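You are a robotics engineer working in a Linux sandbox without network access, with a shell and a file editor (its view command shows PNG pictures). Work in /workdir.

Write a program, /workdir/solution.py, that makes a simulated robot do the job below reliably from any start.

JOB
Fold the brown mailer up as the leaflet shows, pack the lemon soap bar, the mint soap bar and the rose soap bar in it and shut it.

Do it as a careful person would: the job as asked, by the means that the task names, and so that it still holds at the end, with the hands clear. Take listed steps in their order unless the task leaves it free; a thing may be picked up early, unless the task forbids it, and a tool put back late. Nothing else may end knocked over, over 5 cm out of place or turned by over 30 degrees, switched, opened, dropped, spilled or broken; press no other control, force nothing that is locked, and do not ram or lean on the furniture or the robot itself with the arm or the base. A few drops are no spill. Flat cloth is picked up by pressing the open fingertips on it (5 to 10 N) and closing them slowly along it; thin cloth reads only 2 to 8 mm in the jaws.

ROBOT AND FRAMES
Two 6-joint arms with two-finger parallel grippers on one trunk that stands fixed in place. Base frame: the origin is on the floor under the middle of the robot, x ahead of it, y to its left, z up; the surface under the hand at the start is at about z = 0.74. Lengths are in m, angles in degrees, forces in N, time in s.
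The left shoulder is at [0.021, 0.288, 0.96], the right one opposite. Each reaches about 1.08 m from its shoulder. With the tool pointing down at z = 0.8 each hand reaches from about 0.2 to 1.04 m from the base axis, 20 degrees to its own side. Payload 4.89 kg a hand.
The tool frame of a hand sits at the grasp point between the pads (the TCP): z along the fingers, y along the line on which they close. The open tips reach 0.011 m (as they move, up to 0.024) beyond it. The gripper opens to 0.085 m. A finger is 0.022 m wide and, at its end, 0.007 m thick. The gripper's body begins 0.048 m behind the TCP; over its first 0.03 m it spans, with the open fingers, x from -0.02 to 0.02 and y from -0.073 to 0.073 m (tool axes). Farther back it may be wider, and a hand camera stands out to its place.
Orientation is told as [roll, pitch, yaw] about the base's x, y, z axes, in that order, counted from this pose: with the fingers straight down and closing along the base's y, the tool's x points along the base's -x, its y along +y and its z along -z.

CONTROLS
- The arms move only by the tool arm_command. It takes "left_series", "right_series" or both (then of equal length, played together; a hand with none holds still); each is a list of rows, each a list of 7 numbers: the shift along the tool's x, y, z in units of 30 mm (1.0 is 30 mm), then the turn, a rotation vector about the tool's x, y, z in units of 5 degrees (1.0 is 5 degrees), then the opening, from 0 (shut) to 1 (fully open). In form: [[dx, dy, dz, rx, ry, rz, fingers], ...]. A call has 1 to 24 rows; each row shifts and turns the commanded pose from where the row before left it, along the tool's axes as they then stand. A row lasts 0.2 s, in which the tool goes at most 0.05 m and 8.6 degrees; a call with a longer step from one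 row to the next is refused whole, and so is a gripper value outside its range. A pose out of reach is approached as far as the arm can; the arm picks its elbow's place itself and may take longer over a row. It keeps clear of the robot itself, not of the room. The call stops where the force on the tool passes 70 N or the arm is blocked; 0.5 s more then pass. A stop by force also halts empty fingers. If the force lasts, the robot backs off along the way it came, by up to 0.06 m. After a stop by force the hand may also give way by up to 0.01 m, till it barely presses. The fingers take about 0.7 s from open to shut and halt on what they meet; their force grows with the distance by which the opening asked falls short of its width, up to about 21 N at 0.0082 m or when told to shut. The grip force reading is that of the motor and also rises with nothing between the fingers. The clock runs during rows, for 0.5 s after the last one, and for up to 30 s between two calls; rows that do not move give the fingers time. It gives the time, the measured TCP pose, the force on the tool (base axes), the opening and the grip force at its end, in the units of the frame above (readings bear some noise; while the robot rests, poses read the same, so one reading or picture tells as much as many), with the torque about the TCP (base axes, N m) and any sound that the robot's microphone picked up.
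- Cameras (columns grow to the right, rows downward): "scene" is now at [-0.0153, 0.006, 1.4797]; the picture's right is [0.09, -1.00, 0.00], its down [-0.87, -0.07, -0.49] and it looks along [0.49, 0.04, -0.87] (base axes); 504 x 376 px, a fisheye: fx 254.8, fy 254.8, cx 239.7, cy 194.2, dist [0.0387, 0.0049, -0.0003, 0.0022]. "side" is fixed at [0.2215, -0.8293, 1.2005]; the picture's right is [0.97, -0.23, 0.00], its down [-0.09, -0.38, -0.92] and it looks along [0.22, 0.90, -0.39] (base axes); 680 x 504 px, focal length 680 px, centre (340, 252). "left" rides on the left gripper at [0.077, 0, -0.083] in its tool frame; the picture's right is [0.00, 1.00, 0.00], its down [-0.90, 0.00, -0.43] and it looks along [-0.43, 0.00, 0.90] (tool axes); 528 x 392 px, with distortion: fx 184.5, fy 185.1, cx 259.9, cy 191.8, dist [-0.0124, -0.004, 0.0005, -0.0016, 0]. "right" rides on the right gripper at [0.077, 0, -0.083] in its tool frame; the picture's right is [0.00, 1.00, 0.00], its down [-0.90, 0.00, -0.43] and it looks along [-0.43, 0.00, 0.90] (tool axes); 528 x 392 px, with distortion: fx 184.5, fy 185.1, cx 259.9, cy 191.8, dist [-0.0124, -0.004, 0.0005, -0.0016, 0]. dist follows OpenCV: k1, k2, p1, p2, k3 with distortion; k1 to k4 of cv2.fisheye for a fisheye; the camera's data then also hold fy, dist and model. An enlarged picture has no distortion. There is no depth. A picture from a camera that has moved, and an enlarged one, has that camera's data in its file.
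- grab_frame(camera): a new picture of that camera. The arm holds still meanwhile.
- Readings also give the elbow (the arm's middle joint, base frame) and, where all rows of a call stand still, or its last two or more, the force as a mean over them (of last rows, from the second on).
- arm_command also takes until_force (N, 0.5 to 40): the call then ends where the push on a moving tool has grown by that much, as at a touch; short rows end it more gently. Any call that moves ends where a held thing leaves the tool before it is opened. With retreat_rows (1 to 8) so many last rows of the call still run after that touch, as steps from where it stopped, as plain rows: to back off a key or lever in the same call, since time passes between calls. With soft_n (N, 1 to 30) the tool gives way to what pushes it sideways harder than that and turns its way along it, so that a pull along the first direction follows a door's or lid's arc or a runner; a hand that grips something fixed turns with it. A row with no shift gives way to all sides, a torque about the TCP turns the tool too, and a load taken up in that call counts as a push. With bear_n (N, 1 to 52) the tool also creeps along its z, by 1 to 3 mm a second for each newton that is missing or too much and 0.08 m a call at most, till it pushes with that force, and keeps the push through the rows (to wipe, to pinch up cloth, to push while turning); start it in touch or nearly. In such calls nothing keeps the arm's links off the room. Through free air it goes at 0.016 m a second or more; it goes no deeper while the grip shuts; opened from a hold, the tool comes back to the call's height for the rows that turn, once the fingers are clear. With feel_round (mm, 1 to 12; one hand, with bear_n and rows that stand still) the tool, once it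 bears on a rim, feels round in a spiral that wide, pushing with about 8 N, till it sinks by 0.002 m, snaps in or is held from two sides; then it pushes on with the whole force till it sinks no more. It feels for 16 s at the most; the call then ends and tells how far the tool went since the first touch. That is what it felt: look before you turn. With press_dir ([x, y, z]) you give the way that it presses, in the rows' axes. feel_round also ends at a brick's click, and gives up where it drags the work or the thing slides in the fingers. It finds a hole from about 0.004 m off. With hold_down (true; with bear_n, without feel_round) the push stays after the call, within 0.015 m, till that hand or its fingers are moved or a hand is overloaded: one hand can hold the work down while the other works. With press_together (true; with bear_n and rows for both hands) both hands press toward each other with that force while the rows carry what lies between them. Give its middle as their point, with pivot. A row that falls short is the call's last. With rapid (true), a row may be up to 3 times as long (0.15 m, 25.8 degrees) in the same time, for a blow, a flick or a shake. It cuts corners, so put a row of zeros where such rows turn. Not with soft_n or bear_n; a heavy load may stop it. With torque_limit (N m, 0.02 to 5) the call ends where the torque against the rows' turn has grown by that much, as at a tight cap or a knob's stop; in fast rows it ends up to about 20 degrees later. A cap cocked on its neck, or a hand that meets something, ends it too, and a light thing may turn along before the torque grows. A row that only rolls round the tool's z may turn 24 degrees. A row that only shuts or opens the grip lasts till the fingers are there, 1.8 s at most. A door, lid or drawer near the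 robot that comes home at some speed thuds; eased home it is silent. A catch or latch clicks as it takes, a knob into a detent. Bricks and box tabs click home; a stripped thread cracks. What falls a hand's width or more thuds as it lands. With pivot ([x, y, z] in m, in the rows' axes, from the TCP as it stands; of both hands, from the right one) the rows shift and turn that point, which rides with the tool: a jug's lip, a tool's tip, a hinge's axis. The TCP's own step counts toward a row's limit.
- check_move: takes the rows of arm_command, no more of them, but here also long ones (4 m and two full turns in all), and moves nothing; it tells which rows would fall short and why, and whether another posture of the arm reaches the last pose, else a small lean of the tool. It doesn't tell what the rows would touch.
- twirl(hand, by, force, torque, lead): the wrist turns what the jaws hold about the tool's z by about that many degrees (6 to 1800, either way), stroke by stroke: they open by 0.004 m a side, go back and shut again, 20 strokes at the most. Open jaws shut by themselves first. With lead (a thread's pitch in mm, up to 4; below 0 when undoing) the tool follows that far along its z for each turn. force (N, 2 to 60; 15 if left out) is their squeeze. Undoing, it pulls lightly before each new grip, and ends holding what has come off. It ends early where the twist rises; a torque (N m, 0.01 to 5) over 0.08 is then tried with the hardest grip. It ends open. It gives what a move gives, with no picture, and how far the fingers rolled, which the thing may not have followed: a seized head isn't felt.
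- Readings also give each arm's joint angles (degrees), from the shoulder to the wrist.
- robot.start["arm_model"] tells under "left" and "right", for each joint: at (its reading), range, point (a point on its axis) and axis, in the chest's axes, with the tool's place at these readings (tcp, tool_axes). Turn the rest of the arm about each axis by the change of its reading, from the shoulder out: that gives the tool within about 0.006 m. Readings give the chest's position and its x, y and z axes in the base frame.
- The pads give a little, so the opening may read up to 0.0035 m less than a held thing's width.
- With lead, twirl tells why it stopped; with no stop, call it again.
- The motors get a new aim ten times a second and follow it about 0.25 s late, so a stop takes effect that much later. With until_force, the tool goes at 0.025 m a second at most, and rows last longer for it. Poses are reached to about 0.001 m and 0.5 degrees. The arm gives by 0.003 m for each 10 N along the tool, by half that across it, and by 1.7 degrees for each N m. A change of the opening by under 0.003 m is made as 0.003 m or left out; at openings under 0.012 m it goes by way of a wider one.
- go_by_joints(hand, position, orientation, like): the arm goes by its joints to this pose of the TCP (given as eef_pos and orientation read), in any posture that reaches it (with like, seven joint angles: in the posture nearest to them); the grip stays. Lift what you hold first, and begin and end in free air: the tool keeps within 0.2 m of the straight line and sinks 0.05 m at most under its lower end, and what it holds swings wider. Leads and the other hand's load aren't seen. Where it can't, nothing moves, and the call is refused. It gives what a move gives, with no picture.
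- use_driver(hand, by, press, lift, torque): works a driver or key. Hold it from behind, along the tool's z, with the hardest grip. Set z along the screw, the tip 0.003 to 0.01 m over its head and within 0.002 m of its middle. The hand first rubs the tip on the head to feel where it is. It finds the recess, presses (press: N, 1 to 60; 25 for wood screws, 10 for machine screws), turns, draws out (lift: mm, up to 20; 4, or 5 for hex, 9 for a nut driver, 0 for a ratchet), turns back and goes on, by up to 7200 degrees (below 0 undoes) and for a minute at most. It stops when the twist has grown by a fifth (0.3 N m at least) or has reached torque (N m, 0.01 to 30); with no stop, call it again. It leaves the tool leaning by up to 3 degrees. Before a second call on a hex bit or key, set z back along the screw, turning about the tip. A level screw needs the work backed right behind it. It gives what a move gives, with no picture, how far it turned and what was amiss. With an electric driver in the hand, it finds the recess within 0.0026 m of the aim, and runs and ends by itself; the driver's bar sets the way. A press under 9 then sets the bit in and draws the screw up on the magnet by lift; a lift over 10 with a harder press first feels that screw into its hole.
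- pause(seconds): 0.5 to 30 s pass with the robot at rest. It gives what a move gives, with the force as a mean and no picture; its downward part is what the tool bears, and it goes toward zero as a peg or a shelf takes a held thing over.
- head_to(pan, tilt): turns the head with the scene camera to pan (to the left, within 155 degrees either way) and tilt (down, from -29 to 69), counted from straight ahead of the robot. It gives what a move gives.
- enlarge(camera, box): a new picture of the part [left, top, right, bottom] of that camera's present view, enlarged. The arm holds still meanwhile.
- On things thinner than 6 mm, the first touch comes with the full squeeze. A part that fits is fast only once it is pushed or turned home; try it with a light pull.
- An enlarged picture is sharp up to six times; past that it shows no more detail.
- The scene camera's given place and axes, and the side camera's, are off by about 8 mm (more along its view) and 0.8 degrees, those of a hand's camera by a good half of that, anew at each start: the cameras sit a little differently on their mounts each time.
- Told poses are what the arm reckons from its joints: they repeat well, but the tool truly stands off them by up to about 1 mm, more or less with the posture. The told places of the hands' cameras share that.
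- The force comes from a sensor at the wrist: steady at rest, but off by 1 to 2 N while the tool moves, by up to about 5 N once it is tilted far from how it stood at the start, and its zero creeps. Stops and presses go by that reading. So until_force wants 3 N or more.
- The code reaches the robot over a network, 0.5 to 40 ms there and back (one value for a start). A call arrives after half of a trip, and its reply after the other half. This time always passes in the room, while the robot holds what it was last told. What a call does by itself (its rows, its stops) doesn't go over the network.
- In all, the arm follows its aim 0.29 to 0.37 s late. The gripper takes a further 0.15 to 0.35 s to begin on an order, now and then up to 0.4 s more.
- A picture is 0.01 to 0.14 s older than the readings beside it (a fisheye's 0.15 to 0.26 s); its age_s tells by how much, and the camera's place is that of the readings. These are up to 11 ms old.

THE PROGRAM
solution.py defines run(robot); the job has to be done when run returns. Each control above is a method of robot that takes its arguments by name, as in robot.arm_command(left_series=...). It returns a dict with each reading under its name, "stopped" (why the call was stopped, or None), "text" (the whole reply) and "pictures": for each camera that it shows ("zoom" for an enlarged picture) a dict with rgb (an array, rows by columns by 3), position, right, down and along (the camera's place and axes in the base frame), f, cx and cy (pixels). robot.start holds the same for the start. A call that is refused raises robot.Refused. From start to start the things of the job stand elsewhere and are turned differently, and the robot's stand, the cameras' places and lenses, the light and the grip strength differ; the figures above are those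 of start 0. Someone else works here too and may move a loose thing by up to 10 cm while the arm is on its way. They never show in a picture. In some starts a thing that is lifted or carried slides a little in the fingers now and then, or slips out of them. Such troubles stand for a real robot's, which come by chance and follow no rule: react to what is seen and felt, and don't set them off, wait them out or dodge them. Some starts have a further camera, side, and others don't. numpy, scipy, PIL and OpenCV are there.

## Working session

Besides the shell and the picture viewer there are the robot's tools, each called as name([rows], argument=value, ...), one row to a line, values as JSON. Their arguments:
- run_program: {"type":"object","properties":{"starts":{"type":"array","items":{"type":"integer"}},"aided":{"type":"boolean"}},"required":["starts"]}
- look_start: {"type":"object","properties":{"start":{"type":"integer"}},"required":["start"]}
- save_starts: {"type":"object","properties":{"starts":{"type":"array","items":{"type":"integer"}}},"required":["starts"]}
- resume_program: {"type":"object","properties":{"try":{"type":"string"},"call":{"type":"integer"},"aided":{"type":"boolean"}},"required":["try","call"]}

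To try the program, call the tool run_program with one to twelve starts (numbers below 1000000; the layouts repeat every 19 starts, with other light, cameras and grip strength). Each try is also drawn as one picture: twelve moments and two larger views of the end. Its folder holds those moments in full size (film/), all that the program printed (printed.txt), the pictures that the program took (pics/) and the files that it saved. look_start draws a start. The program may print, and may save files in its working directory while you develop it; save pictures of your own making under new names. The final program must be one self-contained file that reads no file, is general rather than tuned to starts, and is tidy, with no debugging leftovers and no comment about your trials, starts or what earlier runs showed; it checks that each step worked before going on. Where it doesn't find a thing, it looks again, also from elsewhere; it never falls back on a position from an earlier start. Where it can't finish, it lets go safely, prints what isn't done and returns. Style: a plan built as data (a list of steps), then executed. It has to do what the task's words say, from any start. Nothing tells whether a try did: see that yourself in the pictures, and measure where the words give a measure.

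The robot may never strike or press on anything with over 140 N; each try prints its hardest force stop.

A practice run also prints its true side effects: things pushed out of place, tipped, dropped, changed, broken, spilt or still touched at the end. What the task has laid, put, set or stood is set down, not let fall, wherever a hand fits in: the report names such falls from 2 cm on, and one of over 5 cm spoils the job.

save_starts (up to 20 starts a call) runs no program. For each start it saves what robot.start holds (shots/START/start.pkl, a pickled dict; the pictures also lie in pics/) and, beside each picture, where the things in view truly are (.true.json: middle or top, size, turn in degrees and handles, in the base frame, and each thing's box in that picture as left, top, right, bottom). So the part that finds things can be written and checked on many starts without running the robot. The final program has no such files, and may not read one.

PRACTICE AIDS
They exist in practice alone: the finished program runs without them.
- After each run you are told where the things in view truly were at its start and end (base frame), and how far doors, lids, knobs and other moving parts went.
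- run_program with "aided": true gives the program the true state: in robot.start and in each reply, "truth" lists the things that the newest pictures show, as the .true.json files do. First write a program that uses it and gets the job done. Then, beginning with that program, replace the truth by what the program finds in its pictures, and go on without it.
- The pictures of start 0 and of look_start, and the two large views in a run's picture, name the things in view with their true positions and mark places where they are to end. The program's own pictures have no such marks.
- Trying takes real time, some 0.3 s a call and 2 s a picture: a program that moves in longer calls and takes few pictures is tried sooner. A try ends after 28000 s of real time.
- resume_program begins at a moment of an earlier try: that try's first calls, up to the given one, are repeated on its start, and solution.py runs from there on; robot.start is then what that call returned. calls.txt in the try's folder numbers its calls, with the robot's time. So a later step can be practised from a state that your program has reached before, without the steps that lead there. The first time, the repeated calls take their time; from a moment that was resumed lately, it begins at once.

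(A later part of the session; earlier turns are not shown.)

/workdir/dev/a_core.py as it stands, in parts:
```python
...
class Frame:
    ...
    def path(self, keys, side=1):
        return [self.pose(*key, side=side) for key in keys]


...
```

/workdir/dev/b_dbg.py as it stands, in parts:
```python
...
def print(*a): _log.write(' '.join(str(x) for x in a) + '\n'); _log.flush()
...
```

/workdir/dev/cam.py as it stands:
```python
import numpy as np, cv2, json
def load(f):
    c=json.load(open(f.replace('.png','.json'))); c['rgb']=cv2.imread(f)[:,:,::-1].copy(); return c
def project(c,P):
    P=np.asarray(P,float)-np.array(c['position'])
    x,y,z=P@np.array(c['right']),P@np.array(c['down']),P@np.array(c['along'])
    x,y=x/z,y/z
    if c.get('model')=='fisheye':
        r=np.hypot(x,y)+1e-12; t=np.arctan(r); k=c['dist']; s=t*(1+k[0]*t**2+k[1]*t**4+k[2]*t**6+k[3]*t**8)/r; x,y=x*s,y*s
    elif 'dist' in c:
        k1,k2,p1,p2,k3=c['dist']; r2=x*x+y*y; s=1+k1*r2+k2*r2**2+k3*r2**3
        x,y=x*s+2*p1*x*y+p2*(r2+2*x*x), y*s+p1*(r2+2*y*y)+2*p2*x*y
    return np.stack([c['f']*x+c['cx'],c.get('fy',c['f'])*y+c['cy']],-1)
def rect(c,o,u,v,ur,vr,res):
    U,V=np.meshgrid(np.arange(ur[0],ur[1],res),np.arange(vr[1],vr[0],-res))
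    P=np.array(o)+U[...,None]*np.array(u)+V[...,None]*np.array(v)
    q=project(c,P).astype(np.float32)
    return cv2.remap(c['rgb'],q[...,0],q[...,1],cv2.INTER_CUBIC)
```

run_program(starts=[7,8,9], aided=true)

```text
start 7: the program ran to its end; ended at 539 s after 223 calls; force stops 0; side effects: none; picture: runs/054_start7/film.png
truly, at the start (base frame, m): brown mailer middle [0.367, -0.056, 0.741], turned -85.0 degrees; lemon soap bar middle [0.651, 0.232, 0.748], turned -114.0 degrees; brown mailer inside top [0.371, -0.056, 0.743], turned -85.0 degrees; mint soap bar middle [0.606, -0.25, 0.748], turned 68.0 degrees; rose soap bar middle [0.659, -0.151, 0.748], turned -148.0 degrees; filter housing middle [0.615, -0.403, 0.789], turned -90.0 degrees; filter housing middle [0.525, -0.403, 0.789], turned -90.0 degrees; silt cartridge middle [0.61, -0.485, 0.783], turned -90.0 degrees; mineral cartridge middle [0.53, -0.485, 0.783], turned -90.0 degrees; filter housing middle [0.435, -0.403, 0.789], turned -90.0 degrees; carbon cartridge middle [0.45, -0.485, 0.783], turned -90.0 degrees; brown mailer right lid wing middle [0.54, -0.147, 0.741], turned to 0.0 degrees (shut 90.0, open 0.0); brown mailer right inner wall middle [0.384, -0.249, 0.741], turned to -0.0 degrees (shut 90.0, open 0.0); brown mailer right back ear middle [0.458, -0.162, 0.741], turned to 0.0 degrees (shut 90.0, open 0.0); soap parcel leaflet middle [0.82, -0.028, 0.873], turned -87.0 degrees; brown mailer left lid wing middle [0.522, 0.062, 0.741], turned to 0.0 degrees (shut 90.0, open 0.0)
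truly, at the end (base frame, m): brown mailer middle [0.372, -0.059, 0.741], turned -87.0 degrees; lemon soap bar middle [0.376, -0.001, 0.751], turned -91.0 degrees; brown mailer inside top [0.376, -0.059, 0.743], turned -87.0 degrees; mint soap bar middle [0.381, -0.118, 0.751], turned 97.0 degrees; rose soap bar middle [0.377, -0.06, 0.751], turned -87.0 degrees; brown mailer right lid wing middle [0.378, -0.142, 0.826], turned to 87.9 degrees (shut 90.0, open 0.0); brown mailer right wall top middle [0.378, -0.149, 0.804], turned to 92.4 degrees (shut 90.0, open 0.0); filter housing middle [0.435, -0.403, 0.789], turned -90.0 degrees; red ringed valve middle [0.5, 0.33, 0.774], turned -90.0 degrees; spout ring middle [0.417, 0.355, 0.746], turned -90.0 degrees; brown mailer right outer wall middle [0.378, -0.152, 0.773], turned to 89.6 degrees (shut 90.0, open 0.0); brown mailer right back ear middle [0.407, -0.147, 0.772], turned to 89.5 degrees (shut 90.0, open 0.0); brown mailer right inner wall middle [0.377, -0.145, 0.774], turned to 86.9 degrees (shut 90.0, open 0.0); brown mailer right front ear middle [0.349, -0.151, 0.772], turned to 89.4 degrees (shut 90.0, open 0.0); filter housing middle [0.525, -0.403, 0.789], turned -90.0 degrees; blue ringed valve middle [0.5, 0.388, 0.774], turned -90.0 degrees
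truly, parts that move: brown mailer right lid wing turns from 90 (shut) to 0 (open) degrees: 0 at the start, 0 to 147.7 on the way, 87.9 at the end; brown mailer right inner wall turns from 90 (shut) to 0 (open) degrees: -0 at the start, -0 to 130.2 on the way, 86.9 at the end; brown mailer right back ear turns from 90 (shut) to 0 (open) degrees: 0 at the start, -27.8 to 157.1 on the way, 89.5 at the end; brown mailer left lid wing turns from 90 (shut) to 0 (open) degrees: 0 at the start, 0 to 147.1 on the way, 87.9 at the end; brown mailer right wall top turns from 90 (shut) to 0 (open) degrees: -0 at the start, -0.5 to 94.8 on the way, 92.4 at the end; brown mailer right outer wall turns from 90 (shut) to 0 (open) degrees: -0 at the start, -0 to 90.5 on the way, 89.6 at the end; brown mailer right front ear turns from 90 (shut) to 0 (open) degrees: -0 at the start, -38 to 152.6 on the way, 89.4 at the end; brown mailer front wall turns from 90 (shut) to 0 (open) degrees: 0 at the start, 0 to 149.4 on the way, 89.5 at the end

start 8: the program ran to its end; ended at 559 s after 223 calls; force stops 0; side effects: none; picture: runs/054_start8/film.png
truly, at the start (base frame, m): brown mailer middle [0.479, 0.046, 0.741], turned -100.0 degrees; lemon soap bar middle [0.625, 0.222, 0.748], turned 118.0 degrees; brown mailer inside top [0.483, 0.045, 0.743], turned -100.0 degrees; mint soap bar middle [0.617, -0.168, 0.748], turned 23.0 degrees; rose soap bar middle [0.715, -0.137, 0.748], turned -175.0 degrees; filter housing middle [0.715, -0.303, 0.789], turned -90.0 degrees; silt cartridge middle [0.71, -0.385, 0.783], turned -90.0 degrees; filter housing middle [0.625, -0.303, 0.789], turned -90.0 degrees; mineral cartridge middle [0.63, -0.385, 0.783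], turned -90.0 degrees; brown mailer left inner wall middle [0.513, 0.236, 0.741], turned to -0.0 degrees (shut 90.0, open 0.0); red ringed valve middle [0.6, 0.43, 0.774], turned -90.0 degrees; brown mailer left wall top middle [0.507, 0.203, 0.741], turned to -0.0 degrees (shut 90.0, open 0.0); brown mailer left back ear middle [0.579, 0.142, 0.741], turned to 0.0 degrees (shut 90.0, open 0.0); brown mailer left outer wall middle [0.501, 0.169, 0.741], turned to -0.0 degrees (shut 90.0, open 0.0); blue button middle [0.67, 0.43, 0.747], turned -90.0 degrees; carbon cartridge middle [0.55, -0.385, 0.783], turned -90.0 degrees
truly, at the end (base frame, m): brown mailer middle [0.492, 0.043, 0.741], turned -99.0 degrees; lemon soap bar middle [0.506, 0.096, 0.751], turned 77.0 degrees; brown mailer inside top [0.496, 0.042, 0.743], turned -99.0 degrees; mint soap bar middle [0.488, -0.014, 0.751], turned 86.0 degrees; rose soap bar middle [0.495, 0.042, 0.751], turned -99.0 degrees; filter housing middle [0.535, -0.303, 0.789], turned -90.0 degrees; brown mailer left lid wing middle [0.502, 0.125, 0.816], turned to 88.9 degrees (shut 90.0, open 0.0); brown mailer left wall top middle [0.506, 0.132, 0.805], turned to 86.3 degrees (shut 90.0, open 0.0); brown mailer left front ear middle [0.478, 0.136, 0.771], turned to 89.5 degrees (shut 90.0, open 0.0); carbon cartridge middle [0.55, -0.385, 0.783], turned -90.0 degrees; brown mailer left outer wall middle [0.507, 0.135, 0.773], turned to 89.6 degrees (shut 90.0, open 0.0); brown mailer tuck flap middle [0.439, 0.051, 0.849], turned to 67.3 degrees (shut 90.0, open 0.0); brown mailer left inner wall middle [0.506, 0.128, 0.774], turned to 93.0 degrees (shut 90.0, open 0.0); brown mailer left back ear middle [0.534,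 0.127, 0.771], turned to 89.5 degrees (shut 90.0, open 0.0); filter housing middle [0.625, -0.303, 0.789], turned -90.0 degrees; brown mailer lid middle [0.502, 0.041, 0.834], turned to 53.2 degrees (shut 90.0, open 0.0)
truly, parts that move: brown mailer left inner wall turns from 90 (shut) to 0 (open) degrees: -0 at the start, -0 to 125.8 on the way, 93 at the end; brown mailer left wall top turns from 90 (shut) to 0 (open) degrees: -0 at the start, -0 to 88.9 on the way, 86.3 at the end; brown mailer left back ear turns from 90 (shut) to 0 (open) degrees: 0 at the start, -26.8 to 145.2 on the way, 89.5 at the end; brown mailer left outer wall turns from 90 (shut) to 0 (open) degrees: -0 at the start, -0 to 90.5 on the way, 89.6 at the end; brown mailer left front ear turns from 90 (shut) to 0 (open) degrees: -0 at the start, -35.2 to 162 on the way, 89.5 at the end; brown mailer right inner wall turns from 90 (shut) to 0 (open) degrees: -0 at the start, -0 to 123 on the way, 90.2 at the end; brown mailer right wall top turns from 90 (shut) to 0 (open) degrees: -0 at the start, -0.6 to 90.3 on the way, 89.1 at the end; brown mailer right outer wall turns from 90 (shut) to 0 (open) degrees: -0 at the start, -0 to 90.5 on the way, 89.6 at the end

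start 9: the program ran to its end; ended at 557 s after 224 calls; force stops 0; side effects: none; picture: runs/054_start9/film.png
truly, at the start (base frame, m): brown mailer middle [0.486, 0.008, 0.741], turned -114.0 degrees; lemon soap bar middle [0.712, 0.223, 0.748], turned 140.0 degrees; brown mailer inside top [0.49, 0.006, 0.743], turned -114.0 degrees; mint soap bar middle [0.532, -0.198, 0.748], turned 70.0 degrees; rose soap bar middle [0.688, -0.221, 0.748], turned 111.0 degrees; filter housing middle [0.575, -0.353, 0.789], turned -90.0 degrees; filter housing middle [0.665, -0.353, 0.789], turned -90.0 degrees; filter housing middle [0.485, -0.353, 0.789], turned -90.0 degrees; mineral cartridge middle [0.58, -0.435, 0.783], turned -90.0 degrees; silt cartridge middle [0.66, -0.435, 0.783], turned -90.0 degrees; brown mailer right lid wing middle [0.593, -0.156, 0.741], turned to 0.0 degrees (shut 90.0, open 0.0); carbon cartridge middle [0.5, -0.435, 0.783], turned -90.0 degrees; brown mailer right back ear middle [0.515, -0.128, 0.741], turned to 0.0 degrees (shut 90.0, open 0.0); brown mailer left inner wall middle [0.566, 0.184, 0.741], turned to -0.0 degrees (shut 90.0, open 0.0); brown mailer tuck flap middle [0.707, -0.092, 0.741], turned to -0.0 degrees (shut 90.0, open 0.0); brown mailer left wall top middle [0.552, 0.153, 0.741], turned to -0.0 degrees (shut 90.0, open 0.0)
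truly, at the end (base frame, m): brown mailer middle [0.486, 0.012, 0.741], turned -111.0 degrees; lemon soap bar middle [0.514, 0.064, 0.751], turned 63.0 degrees; brown mailer inside top [0.49, 0.011, 0.743], turned -111.0 degrees; mint soap bar middle [0.471, -0.043, 0.751], turned 72.0 degrees; rose soap bar middle [0.491, 0.01, 0.751], turned 68.0 degrees; filter housing middle [0.485, -0.353, 0.789], turned -90.0 degrees; filter housing middle [0.575, -0.353, 0.789], turned -90.0 degrees; carbon cartridge middle [0.5, -0.435, 0.783], turned -90.0 degrees; brown mailer right lid wing middle [0.461, -0.067, 0.833], turned to 87.4 degrees (shut 90.0, open 0.0); spout ring middle [0.467, 0.405, 0.746], turned -90.0 degrees; brown mailer left lid wing middle [0.521, 0.088, 0.833], turned to 87.5 degrees (shut 90.0, open 0.0); red ringed valve middle [0.55, 0.38, 0.774], turned -90.0 degrees; brown mailer right wall top middle [0.454, -0.072, 0.804], turned to 90.5 degrees (shut 90.0, open 0.0); brown mailer left wall top middle [0.519, 0.096, 0.805], turned to 89.8 degrees (shut 90.0, open 0.0); brown mailer left front ear middle [0.492, 0.107, 0.772], turned to 89.4 degrees (shut 90.0, open 0.0); brown mailer tuck flap middle [0.457, 0.024, 0.882], turned to 66.7 degrees (shut 90.0, open 0.0)
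truly, parts that move: brown mailer right lid wing turns from 90 (shut) to 0 (open) degrees: 0 at the start, 0 to 147.1 on the way, 87.4 at the end; brown mailer right back ear turns from 90 (shut) to 0 (open) degrees: 0 at the start, -27.1 to 157.9 on the way, 89.4 at the end; brown mailer left inner wall turns from 90 (shut) to 0 (open) degrees: -0 at the start, -0 to 126.7 on the way, 89.6 at the end; brown mailer tuck flap turns from 90 (shut) to 0 (open) degrees: -0 at the start, -50.4 to 119.2 on the way, 66.7 at the end; brown mailer left wall top turns from 90 (shut) to 0 (open) degrees: -0 at the start, -0 to 93.2 on the way, 89.8 at the end; brown mailer right inner wall turns from 90 (shut) to 0 (open) degrees: -0 at the start, -0 to 125.4 on the way, 88.9 at the end; brown mailer right wall top turns from 90 (shut) to 0 (open) degrees: -0 at the start, -0.6 to 92.3 on the way, 90.5 at the end; brown mailer left front ear turns from 90 (shut) to 0 (open) degrees: -0 at the start, -40.5 to 156.4 on the way, 89.4 at the end
```

```bash
cd /workdir; sed -n '/shot back/,$p' runs/054_start7/log.txt | cut -c1-200 | grep -v "^behind\|^dwell |$\|^e35\|^e1"
```

```text
  shot back 
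  shot held M-0.0,0.3/0.0
max | l -62.8,30.3,14.1 F 0,-2,-1 | BW=79 LBE=144 M3.5,4.3/-2.2
dwell | 
done | LBE=86
max | l -60.7,-25.4,16.0 F -0,-0,1 | FW=79 LFE=158
dwell | 
done | FW=78 LFE=94
  shot ears 
  shot held M0.1,0.6/-0.2
max | r 63.0,29.5,13.3 F 3,-2,-0 | BW=80 RBE=157
dwell | 
done | RBE=94
max | r 60.6,-26.7,15.7 F 1,2,0 | FW=82 RBE=98 RFE=153
dwell | 
done | BW=79 FW=81 RBE=94 RFE=91
  shot ears 
  shot held 
front up | r 60.1,-61.3,53.4 F 0,-3,-0 | FW=93
back up | r 39.8,56.9,51.5 F -2,2,1 | BW=92 FW=89
done | BW=88
  shot righted 
  shot held 
hold | l -20.2,0.6,4.9 F -2,-4,20 | 
edge | r 232.7,-11.4,0.3 F 6,-2,-0 | 
curl | r 195.1,-11.3,60.3 F 3,-1,3 | RIW=54 RWT=13
off | RIW=23 RWT=1
up | r 54.1,-11.6,92.8 F 1,1,2 | l -20.2,0.8,4.9 F -3,-3,20 | RIW=52 ROW=90 RWT=12
astride | r 75.7,14.7,49.0 F 2,-2,1 w45.6 | RIW=117 ROW=86 RWT=10
in | r 89.0,20.9,25.5 F 0,-4,-0 w18.4 | M3.4,1.1/-0.3 RBE=90 RIW=130 ROW=90 RWT=37
pinch | r 89.8,21.9,25.0 F 4,-2,2 w10.8 | M1.2,-0.3/0.8 RFE=90 RIW=124 RWT=54
home 12 | r 90.0,21.5,17.3 F 7,-3,14 w9.2 | M0.3,0.9/-0.0 RIW=120 RWT=60
home 8 | r 90.1,20.9,14.6 F 3,-2,18 w9.7 | RIW=104 RWT=76
home 4 | r 89.7,20.5,12.4 F 3,-2,19 w9.7 | M-0.3,0.2/0.5/t1 RIW=90 ROW=90 RWT=90 heard: click
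more | r 89.8,20.1,11.8 F 3,-2,35 w9.7 | RIW=86 RWT=95
free | r 110.5,-11.6,130.7 F -0,-0,0 w21.3 | M0.9,0.6/0.3 RWT=94
  shot side 
  shot held M-0.0,0.3/-0.2
hold | r 20.7,0.9,4.7 F 3,-4,24 | M-0.4,-0.2/0.4
edge | l -232.6,-12.3,1.2 F -8,1,-0 | 
curl | l -194.3,-12.3,61.2 F -3,0,2 | LIW=53 LWT=13
off | LIW=23 LWT=0
up | l -54.0,-12.4,93.4 F -1,-1,1 | r 21.0,1.2,4.7 F 3,-3,25 | LIW=51 LWT=12
astride | l -75.8,13.8,49.7 F 0,-0,0 w45.1 | LBE=89 LIW=116 LOW=87 LWT=9
   ( stopped in row 5 (left hand): the held thing left the tool;  )
   ( stopped in row 1 (left hand): the held thing left the tool;  )
in | l -89.1,20.7,25.3 F 3,-1,-2 w15.1 | LBE=90 LFE=90 LIW=125 LOW=90 LWT=46 M-1.5,0.9/0.3
pinch | l -89.4,21.4,24.8 F -0,1,1 w10.5 | LIW=123 LWT=54 M-0.6,-0.7/-0.6
home 12 | l -89.8,21.4,17.5 F -1,0,13 w9.2 | LIW=120 LWT=60 M0.5,0.4/0.3
home 8 | l -89.8,21.1,15.5 F -2,0,19 w9.2 | LIW=108 LWT=73
home 4 | l -89.9,21.1,13.8 F -3,1,26 w9.7 | LIW=94 LWT=86 heard: click
more | l -89.5,20.8,12.7 F -4,2,35 w9.7 | LIW=87 LWT=93 M0.7,0.0/-0.0/t1
free | l -109.8,-13.0,130.0 F 1,-0,-1 w20.8 | M0.5,-0.6/-0.4
  shot side M0.5,-0.0/-0.8
at soap | l -285.0,286.0,9.6 F 0,-0,0 w70.7 | M0.0,0.0/0.0
grip | l -284.3,285.8,10.0 F 1,-1,-0 w42.1 | 
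   grasp 23.9
placed | l -25.9,3.8,12.1 F 1,-0,-0 w42.1 | LOW=90
open | l -25.9,3.8,34.6 F -0,-1,-1 w47.3 | 
pushed | l -16.4,3.5,40.8 F 0,0,-1 | 
    lemon soap bar [-51.9   5.4  11. ] -5
    mint soap bar [195.9 224.9   8. ] -24
    rose soap bar [ 98.9 281.3   8. ] -60
  shot pack 
at soap | r 196.5,224.1,7.2 F 1,-0,0 w70.5 | 
grip | r 196.0,224.2,8.0 F 1,-1,-1 w42.1 | 
   grasp 24.8
placed | r 26.7,4.5,11.4 F 1,-0,-0 w42.1 | 
open | r 26.6,4.5,34.3 F 1,-0,0 w47.3 | M-0.0,-0.6/0.5
pushed | r 16.6,4.9,39.6 F 0,-1,-0 | 
    lemon soap bar [-51.9   5.4  11. ] -5
    mint soap bar [53.2  4.8 11. ] 4
    rose soap bar [ 98.9 281.3   8. ] -60
  shot pack M0.0,0.0/0.0
at soap | r 99.4,281.4,8.1 F 0,-0,0 w70.5 | 
grip | r 99.5,281.9,8.5 F -0,-1,-1 w42.1 | 
   grasp 24.3
placed | r 0.5,4.6,11.5 F 0,-0,0 w42.1 | 
open | r 0.7,4.7,34.3 F 1,-1,-1 w47.3 | 
    lemon soap bar [-57.9   5.6  11. ] -4
    mint soap bar [59.2  4.6 11. ] 4
    rose soap bar [ 1.1  3.6 11. ] 0
  shot pack 
  shot held 
wing | r 117.3,59.2,108.2 F 3,3,-1 w47.3 | RLW=31
wing | r 84.9,39.5,108.0 F 3,3,-1 w47.5 | M-0.0,-0.7/-0.4/t1/z743 RLW=95
wing | r 68.2,37.5,107.7 F 4,1,-1 w37.5 | L=2 M-0.0,-0.5/-0.2 RLW=124
wing | r 54.9,43.1,107.6 F 2,2,-1 w23.5 | L=-1 RLW=148
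dwell | r 54.9,43.1,107.6 F 2,2,-1 w23.5 | M0.0,0.5/-0.2 RLW=146
free | BW=90 L=-0 RLW=87
  shot wing 
  shot held 
wing | l -116.1,57.7,108.8 F -3,-1,0 w47.3 | LLW=34 LWT=92
wing | l -83.6,38.0,109.0 F -2,-1,-0 w47.3 | LLW=97 M-0.0,0.4/0.3/t1
wing | l -67.2,36.2,109.1 F -2,-2,-0 w37.3 | L=1 LLW=123 M0.0,0.7/-0.1
wing | l -54.2,42.6,108.0 F -1,-3,-0 w23.5 | L=-1 LLW=147
dwell | l -54.2,42.7,108.0 F -1,-2,-0 w23.5 | 
free | LLW=88
  shot wing 
  shot held 
clamp | l 19.7,51.7,183.8 F -0,-1,-0 w2.7 | 
bend | l 19.6,57.2,180.9 F 1,-1,-1 w2.7 | BW=88 L=-5 TF=35
bend | l 19.6,69.5,170.2 F -0,-1,2 w3.2 | BW=85 L=-12 TF=75
dwell | l 19.6,69.7,170.1 F 0,-1,2 w3.2 | 
back | l 19.3,42.0,178.8 F 1,1,-0 w3.2 | BW=89 L=-0 TF=45
free | l 20.1,1.2,222.5 F 0,0,-2 w30.0 | TF=37
flap 54 | l -15.3,40.3,190.7 F 0,1,1 w55.9 | BW=91 L=6 TF=44
flap 75 | l -15.5,20.3,168.6 F 0,0,2 w55.9 | L=12 TF=68
flap 90 | l -15.3,14.8,156.8 F 1,-0,4 w56.4 | L=15 TF=80
flap | l -15.3,21.3,140.8 F -1,-1,3 w39.2 | L=10 TF=116
lid 42 | l -15.1,-9.1,113.3 F -0,-1,6 w38.1 | L=38 RLW=89 TF=116
lid 55 | l -15.2,-16.8,98.3 F 0,-3,6 w38.3 | L=51
lid 60 | l -15.1,-18.9,91.7 F -1,-3,6 w38.3 | L=57
lid 65 | l -14.9,-19.6,85.0 F 0,-3,3 w41.6 | L=62 TF=114
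push | l -14.8,-41.3,80.1 F 2,6,5 w76.4 | LWT=91 M-0.5,-0.5/0.3 TF=75
push 78 | l -14.8,-43.6,75.9 F -0,5,10 w78.0 | L=65 TF=72
push 85 | l -14.9,-46.8,69.9 F -1,-1,13 w80.7 | L=70 TF=64
push 90 | l -14.6,-48.7,64.7 F -1,-4,13 w83.7 | L=76 LLW=89 TF=57
push 90 | l -14.8,-48.6,62.0 F -1,-5,13 w84.8 | L=79 TF=53
dwell | l -14.9,-48.3,61.5 F -1,-4,12 w85.0 | RIW=87
off | l -14.9,-35.6,88.1 F -0,4,0 w72.1 | L=54 TF=84
rest | TF=82
   ( stopped in row 3 (left hand): the held thing left the tool;  )
  shot shut M-3.0,-1.7/0.8 RWT=92
ALL BW=91 FW=89 L=54 LBE=90 LFE=90 LIW=87 LLW=89 LOW=90 LWT=91 RBE=90 RFE=90 RIW=87 RLW=89 ROW=90 RWT=92 TF=82
END 539.0
```

```bash
cd /workdir; for k in 8 9; do echo == $k; tac runs/054_start$k/log.txt | sed '/^clamp/q' | tac | cut -c1-150; grep "^max\|^home\|^more\|^up" runs/054_start$k/log.txt | cut -c1-150; done
```

```text
== 8
clamp | l 20.1,53.1,182.5 F 1,-0,1 w2.8 | M-0.1,0.4/0.3 TF=0
bend | l 19.9,58.8,179.7 F 1,-3,0 w2.8 | BW=87 L=-4 TF=35
bend | l 19.8,70.7,169.6 F 3,-3,4 w2.8 | BW=85 L=-12 TF=74
dwell | l 19.6,70.8,169.5 F 3,-3,4 w2.8 | M-0.2,1.4/0.3
back | l 19.6,43.4,177.6 F 1,-1,2 w2.8 | BW=89 L=-1 TF=44
free | l 19.4,2.4,221.0 F 1,-1,-1 w30.1 | TF=37
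behind | l -15.1,84.2,204.8 F 0,-0,1 w56.1 | 
flap 54 | l -15.5,42.4,190.2 F 0,1,1 w56.1 | BW=91 L=6 TF=44
flap 75 | l -15.6,21.5,167.9 F 0,1,3 w56.1 | L=12 TF=68
flap 90 | l -15.4,16.8,156.0 F 1,-1,4 w56.4 | L=15 TF=82
flap | l -15.5,22.9,140.0 F 2,-1,5 w39.7 | L=11 TF=118
lid 42 | l -15.5,-7.2,112.5 F 2,-2,7 w38.7 | L=37
lid 55 | l -15.3,-15.3,97.6 F 1,-3,8 w38.7 | L=51
lid 60 | l -15.5,-16.7,91.3 F 1,-5,8 w38.7 | L=58
lid 65 | l -15.3,-17.6,84.7 F 1,-3,6 w39.7 | L=63 LWT=87
push | l -15.7,-41.1,74.8 F 0,2,3 w69.1 | L=68 TF=71
push 78 | l -15.8,-43.8,67.1 F -0,1,3 w69.1 | L=76 TF=67
push 85 | l -15.8,-45.2,59.2 F 0,-0,4 w69.1 | L=83 TF=64
push 90 | l -15.5,-45.9,56.1 F -0,-2,9 w70.1 | FW=91 L=85 RLW=89 TF=56
push 90 | l -15.6,-45.9,55.3 F -1,-2,13 w70.4 | TF=53
dwell | l -15.5,-45.9,55.0 F -0,-2,12 w70.4 | TF=48
off | l -15.5,-36.2,85.4 F 1,-1,0 w68.8 | L=65 TF=72
rest | 
  shot shut L=53 LIW=93 M-1.2,1.4/0.6 TF=67
ALL BW=91 FW=91 L=53 LBE=90 LFE=90 LIW=93 LLW=89 LOW=90 LWT=87 RBE=90 RFE=90 RIW=90 RLW=89 ROW=90 RWT=89 TF=67
END 559.4
max | l -63.6,30.2,13.4 F -1,-1,0 | LBE=145 M0.8,4.4/-3.4
max | l -61.5,-25.5,15.1 F -1,1,1 | FW=79 LFE=162
max | r 63.9,30.0,12.3 F 2,-0,-0 | BW=80 M-0.2,4.1/3.3 RBE=144
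max | r 61.7,-25.2,14.8 F 1,1,-0 | FW=79 RFE=163
up | r 55.0,-11.0,92.1 F 2,-0,1 | l -21.0,1.9,4.8 F -0,-4,24 | RBE=90 RIW=52 ROW=90 RWT=12
home 12 | r 89.6,21.1,18.4 F 3,-0,14 w9.3 | M-0.1,0.4/0.2 RIW=119 RWT=60
home 8 | r 89.8,21.0,16.8 F 5,0,21 w9.3 | RIW=116 RWT=64
home 4 | r 89.4,21.1,14.7 F 4,0,25 w9.6 | RIW=100 RWT=81 heard: click
more | r 89.2,21.0,13.6 F 5,0,34 w9.6 | RIW=90 RWT=90
up | l -54.8,-12.5,91.9 F -1,-0,1 | r 20.4,0.9,5.1 F 4,-2,21 | LIW=52 LWT=12
home 12 | l -90.7,21.8,18.8 F -0,-1,16 w9.3 | LIW=119 LWT=60
home 8 | l -90.6,21.9,16.9 F -1,-2,22 w9.3 | LIW=115 LWT=65
home 4 | l -90.6,21.7,15.0 F -3,-3,27 w9.6 | BW=89 LIW=100 LWT=81 heard: click
more | l -90.5,21.5,13.7 F -4,-4,35 w9.6 | LIW=92 LWT=89
== 9
clamp | l 19.6,52.1,182.5 F 0,-1,1 w2.9 | M-0.1,0.3/-0.2
bend | l 19.4,57.1,179.7 F 3,-1,1 w2.9 | BW=88 L=-4 TF=35
bend | l 19.7,70.1,169.5 F 7,-0,6 w3.2 | BW=85 L=-12 TF=75
dwell | l 19.4,70.2,169.4 F 7,1,6 w2.9 | 
back | l 19.3,41.9,177.5 F 5,2,3 w2.9 | BW=89 L=-0 TF=44
free | l 18.9,0.6,221.2 F 4,2,1 w30.0 | TF=37
behind | l -16.2,83.0,205.6 F 1,0,0 w56.4 | 
flap 54 | l -16.5,41.4,189.7 F 1,1,1 w56.4 | BW=91 L=6 TF=44
flap 75 | l -16.7,20.5,168.1 F -0,1,3 w56.4 | L=13 TF=68
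flap 90 | l -16.6,15.2,156.1 F 0,0,4 w56.4 | L=16 TF=81
flap | l -16.6,21.7,139.6 F 0,-1,5 w39.6 | L=11 TF=118
   ( stopped in row 5 (left hand): the held thing left the tool;  )
lid 42 | l -16.5,-8.7,111.4 F -2,-1,4 w37.6 | L=38 RLW=89
lid 55 | l -15.5,-15.0,97.9 F 1,-2,6 w38.0 | L=50 TF=119
lid 60 | l -15.1,-17.1,90.8 F 1,-0,5 w40.0 | L=56
lid 65 | l -15.3,-18.4,85.4 F 1,-3,7 w40.0 | L=61 LLW=88
push | l -15.5,-39.0,81.1 F 2,9,7 w74.7 | L=58 M-2.4,-3.0/1.7 TF=84
push 78 | l -15.6,-41.6,76.7 F 2,6,14 w76.8 | L=62 TF=80
push 85 | l -15.3,-43.1,73.2 F 1,3,21 w78.0 | L=65 TF=78
push 90 | l -15.3,-45.0,69.8 F 1,-1,24 w79.6 | L=68 TF=74
push 90 | l -15.3,-46.0,66.8 F 1,-3,24 w81.6 | L=71 TF=69
dwell | l -15.3,-45.8,66.5 F 1,-2,24 w82.0 | M-1.5,-2.5/1.7
off | l -15.3,-36.0,87.6 F 3,3,1 w71.6 | L=53 TF=89
rest | 
   ( stopped in row 3 (left hand): the held thing left the tool;  )
  shot shut LLW=88 LWT=90 M-4.8,-5.5/3.7 RLW=87 TF=67
ALL BW=91 FW=90 L=53 LBE=90 LFE=90 LIW=87 LLW=88 LOW=90 LWT=90 RBE=90 RFE=90 RIW=88 RLW=87 ROW=90 RWT=91 TF=67
END 556.6
max | l -62.9,29.0,13.4 F 1,1,1 | L=-1 LBE=148 M1.5,2.9/-1.6
max | l -61.3,-26.1,15.3 F -1,2,-0 | FW=80 LFE=156
max | r 63.2,30.0,13.7 F 2,-1,-0 | BW=80 RBE=158
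max | r 61.5,-26.3,15.3 F 0,1,-0 | FW=82 RBE=97 RFE=152
up | r 55.2,-11.2,92.6 F 2,1,0 | l -20.7,1.1,4.7 F 1,-2,22 | RIW=52 ROW=90 RWT=11
home 12 | r 90.4,21.6,17.4 F 5,-1,14 w9.2 | RIW=119 RWT=60
home 8 | r 90.3,21.2,15.8 F 7,0,23 w9.6 | RFE=90 RIW=111 RWT=69
home 4 | r 90.3,21.0,14.2 F 7,1,28 w9.6 | RIW=95 RWT=86 heard: click
more | r 90.1,20.8,13.2 F 8,1,36 w9.6 | RIW=88 RWT=92
up | l -54.4,-12.2,92.2 F -1,0,1 | r 21.1,1.5,5.2 F 4,-2,23 | LIW=52 LWT=12
home 12 | l -90.4,20.7,17.1 F 3,0,15 w9.2 | BW=89 LIW=119 LWT=60
home 8 | l -90.6,20.7,15.3 F 3,1,20 w9.6 | LIW=108 LWT=72
home 4 | l -90.5,20.4,13.5 F 3,1,23 w9.6 | LIW=94 LWT=86 heard: click
more | l -90.6,20.0,12.6 F 4,-1,34 w9.6 | LIW=87 LWT=93 M-0.3,-0.0/-0.2/t1/z743
```

```bash
cd /workdir; python3 - <<'EOF'
import pickle,glob,json,sys
sys.path.insert(0,'dev')
from PIL import Image, ImageDraw
fs=sorted(glob.glob('runs/054_start7/v*.pkl')); print(len(fs))
p=pickle.load(open(fs[-1],'rb'))
for t in p['truth']:
    if 'inside' in t['name'] or t['name']=='brown mailer' or 'lid' in t['name']: print(t)
sel=[f for f in fs if 'cal' not in f and 'wide' not in f and 'hover' not in f and 'carry' not in f]
ims=[]
for f in sel:
    im=Image.fromarray(pickle.load(open(f,'rb'))['rgb']).resize((330,330),Image.LANCZOS); ImageDraw.Draw(im).text((3,3),f.split('/')[-1],fill=(255,255,0)); ims.append(im)
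M=Image.new('RGB',(330*6,330*((len(ims)+5)//6)))
for k,i in enumerate(ims): M.paste(i,(k%6*330,k//6*330))
M.save('pics/m.png')
EOF
```

```text
36
{'name': 'brown mailer', 'centre': [0.372, -0.059, 0.741], 'size': [0.186, 0.103, 0.003], 'yaw': -87.0, 'tilt': 0, 'foot_top_z': [0.74, 0.743]}
{'name': 'brown mailer inside', 'top': [0.376, -0.059, 0.743], 'size': [0.142, 0.076], 'yaw': -87.0}
{'name': 'brown mailer right lid wing', 'centre': [0.378, -0.142, 0.826], 'handles': [[0.355, -0.144, 0.818]], 'moves': 'turns', 'axis': [0.67, 0.04, -0.74], 'pivot': [0.396, -0.14, 0.84], 'now': 87.9, 'shut_open': [90.0, 0.0]}
```

View /workdir/pics/m.png

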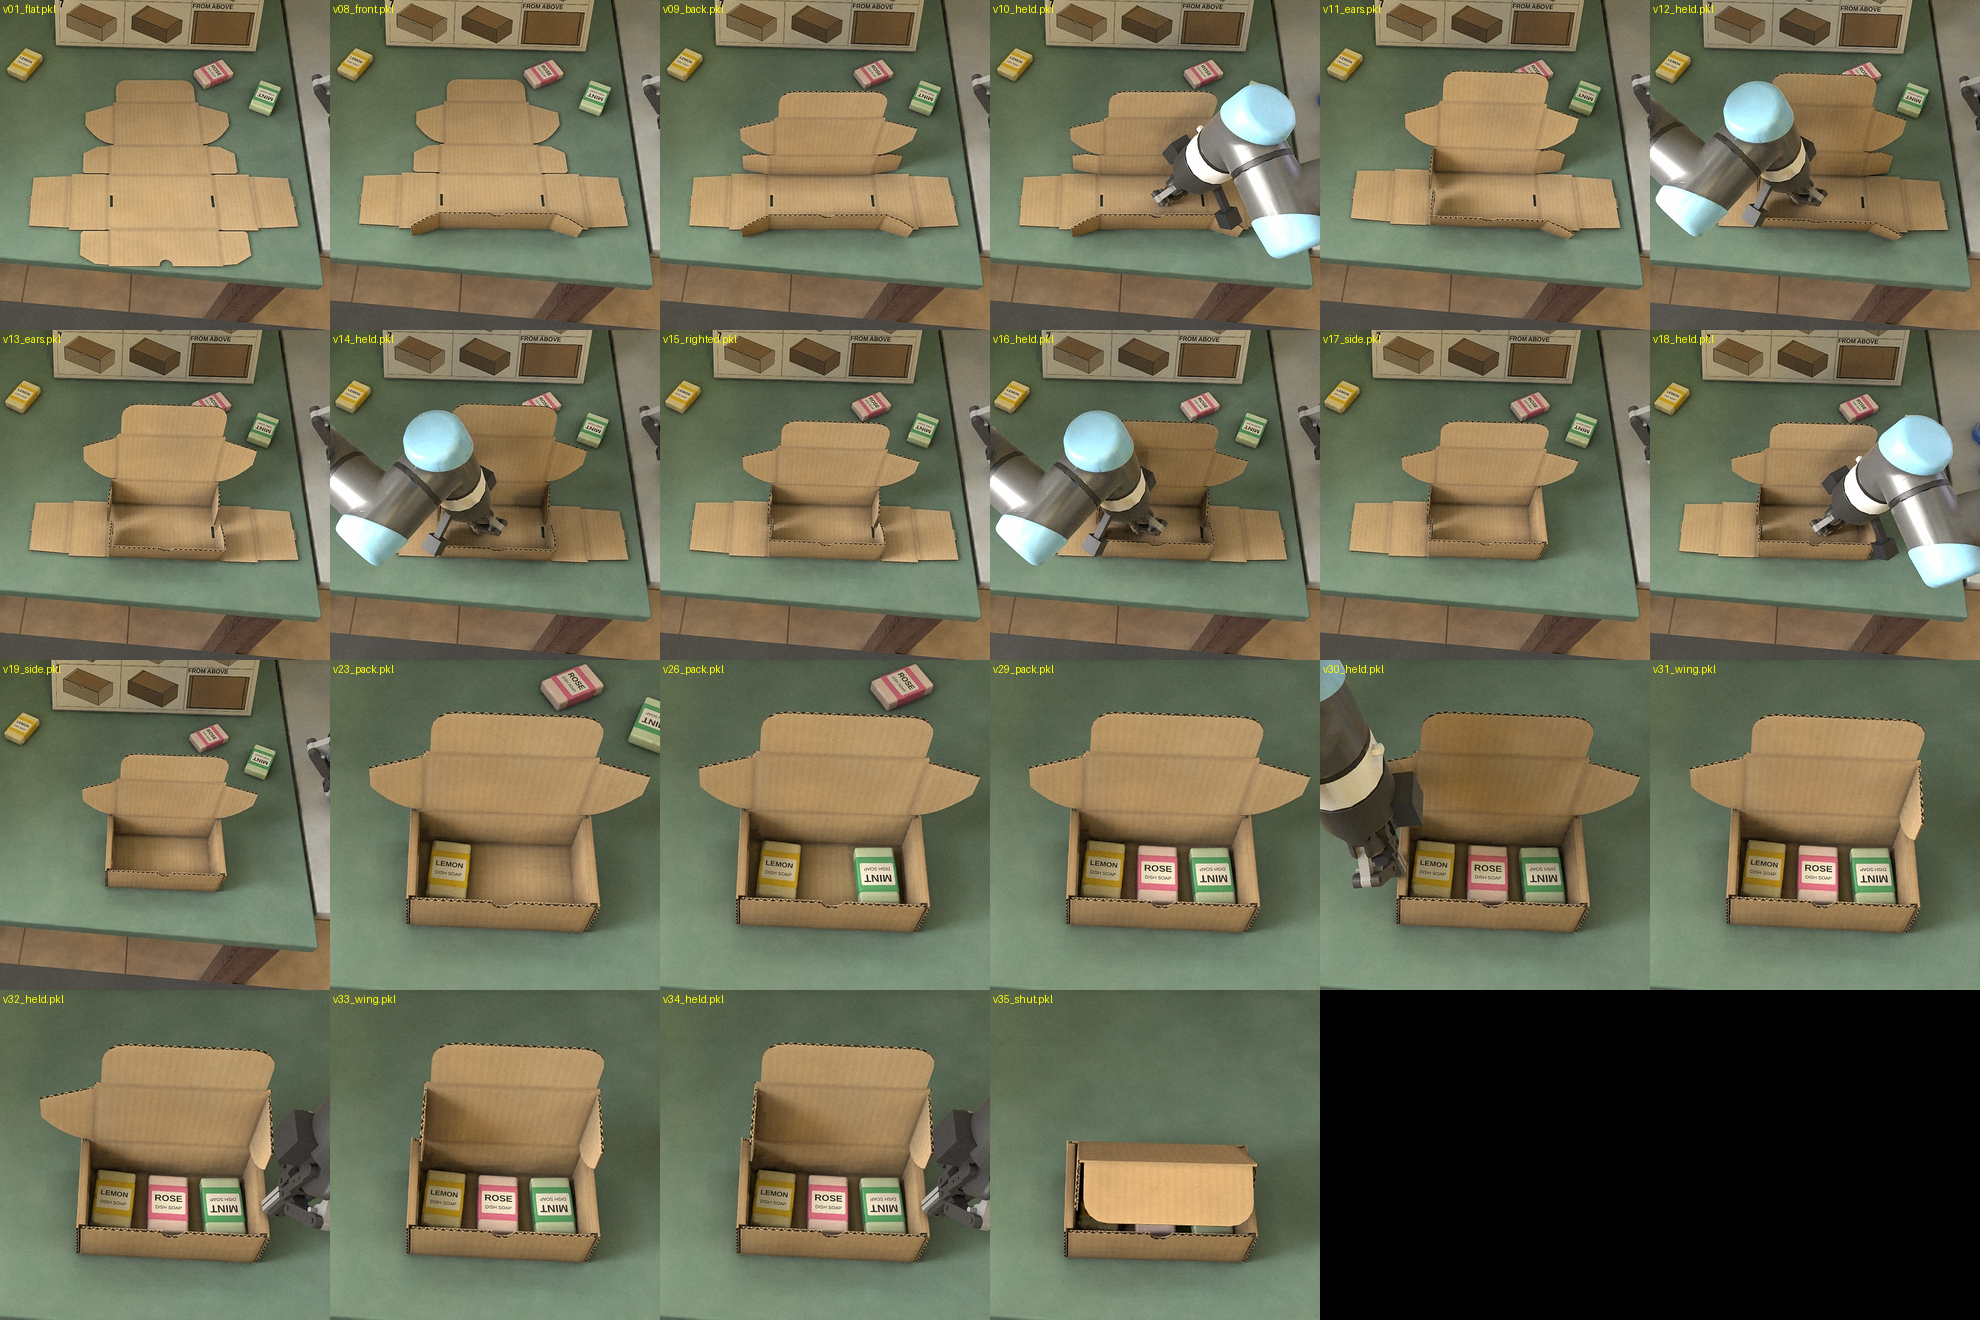

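```bash
cd /workdir; cat > dev/pk.py <<'EOF'
import pickle,sys
from PIL import Image, ImageDraw
cols,w=int(sys.argv[1]),int(sys.argv[2]); ims=[]
for f in sys.argv[3:]:
    im=Image.fromarray(pickle.load(open(f,'rb'))['rgb']); im=im.resize((w,w*im.size[1]//im.size[0]),Image.LANCZOS); ImageDraw.Draw(im).text((3,3),f[5:],fill=(255,255,0)); ims.append(im)
h=max(i.size[1] for i in ims); M=Image.new('RGB',(w*cols,h*((len(ims)+cols-1)//cols)))
for k,i in enumerate(ims): M.paste(i,(k%cols*w,k//cols*h))
M.save('pics/m.png')
EOF
python3 dev/pk.py 4 500 runs/054_start7/v0[234]*.pkl runs/054_start8/v05*.pkl runs/054_start7/*hover.pkl runs/054_start7/v28*.pkl runs/054_start8/*hover.pkl runs/054_start9/v24*.pkl
```

```text
(no output)
```

View /workdir/pics/m.png

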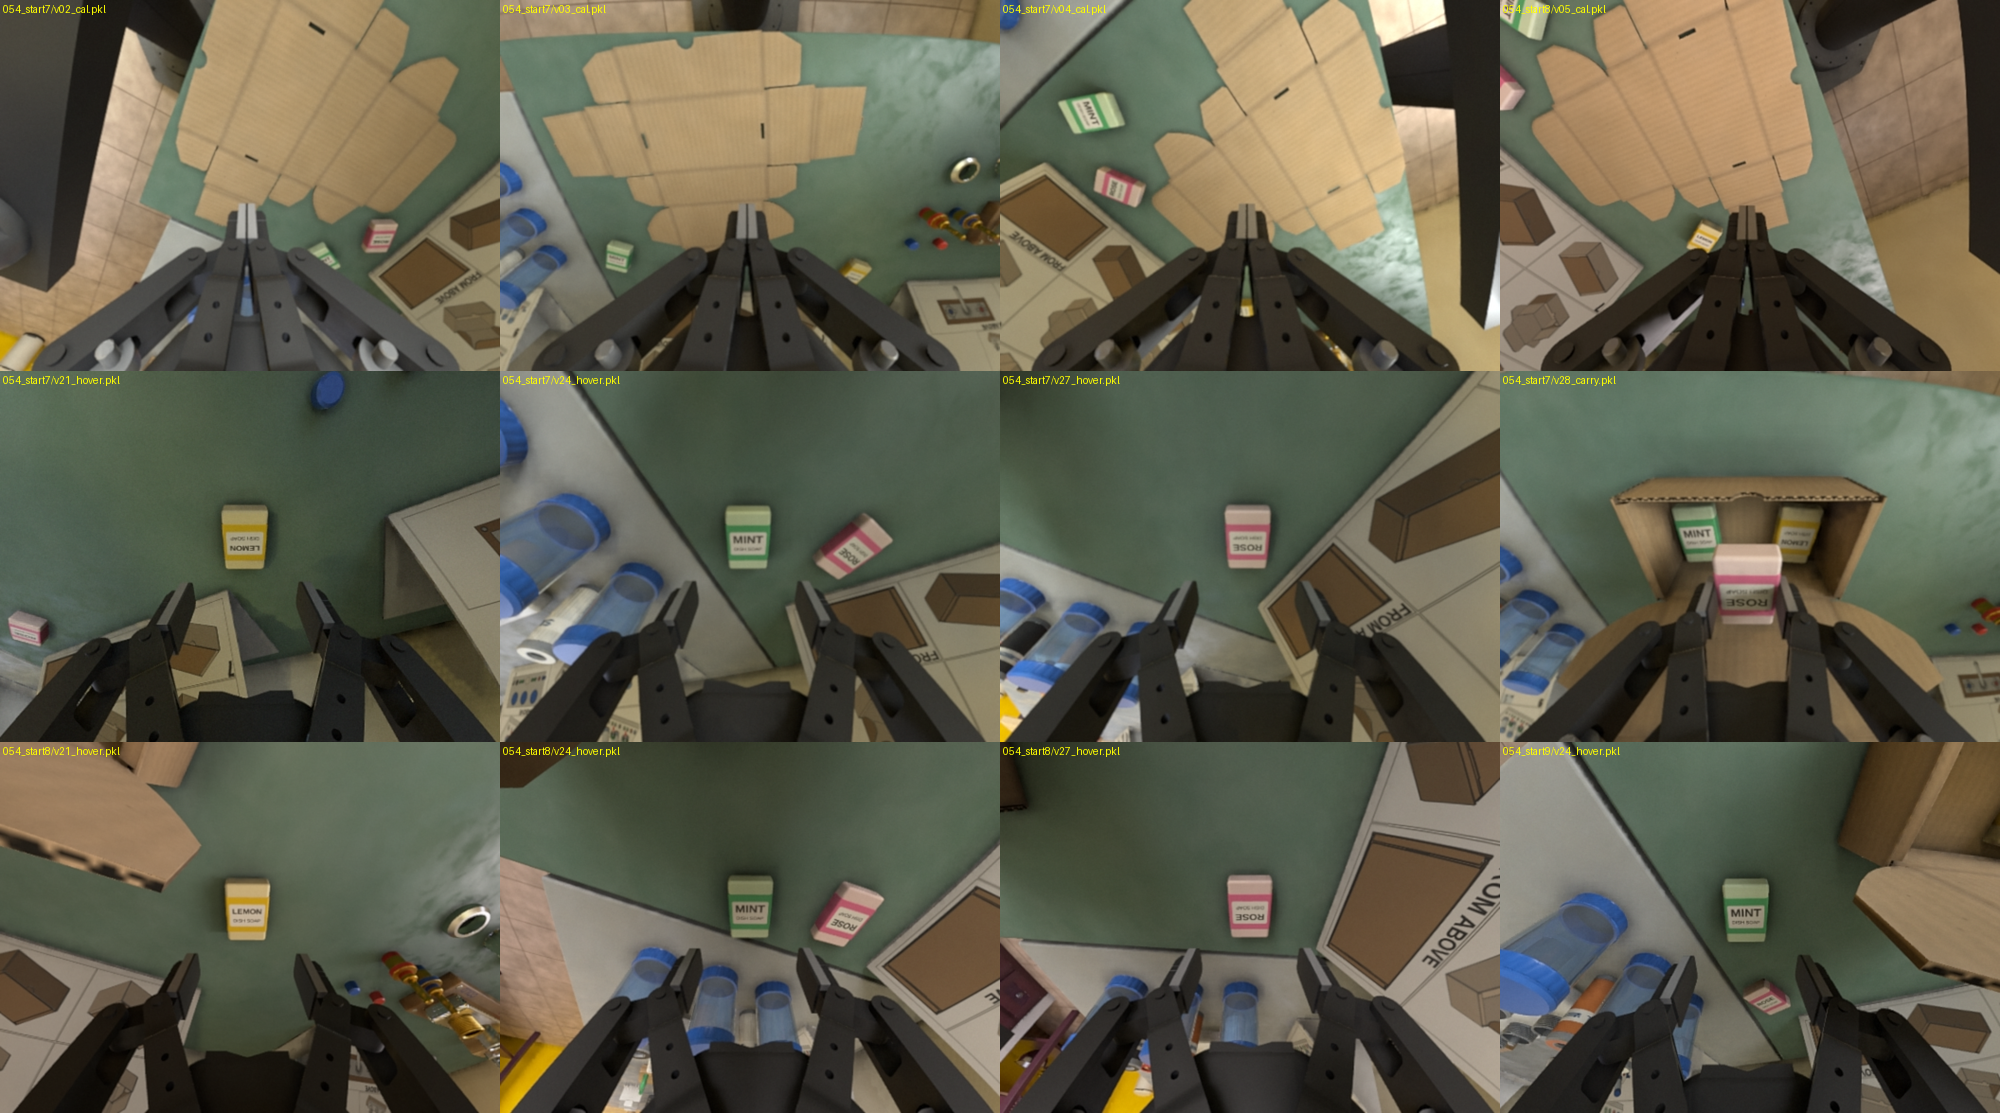

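```bash
cd /workdir; cat > dev/t.py <<'EOF'
import pickle,glob,sys
from cam import *
from PIL import Image
ims=[]
for f in sorted(glob.glob('runs/054_start*/*hover.pkl')):
    p=pickle.load(open(f,'rb')); tcp=p['tool'][0]/1000
    t=min([t for t in p['truth'] if 'soap bar' in t['name']],key=lambda t:np.hypot(*(t['centre'][:2]-tcp[:2])))
    a=np.radians(t['yaw']); u=np.array([np.cos(a),np.sin(a),0]); v=np.array([-u[1],u[0],0])
    im=rect(p,[*t['centre'][:2],.757],u,v,(-.04,.04),(-.05,.05),.0004).copy(); 
    im[::25,::3]=255; im[::3,::25]=255
    ims.append(im)
print(t)
Image.fromarray(np.hstack(ims)).save('pics/r.png')
EOF
python3 dev/t.py
```

```text
{'name': 'rose soap bar', 'centre': [0.688, -0.221, 0.748], 'size': [0.042, 0.068, 0.017], 'yaw': 111.0, 'tilt': 0, 'foot_top_z': [0.74, 0.757]}
```

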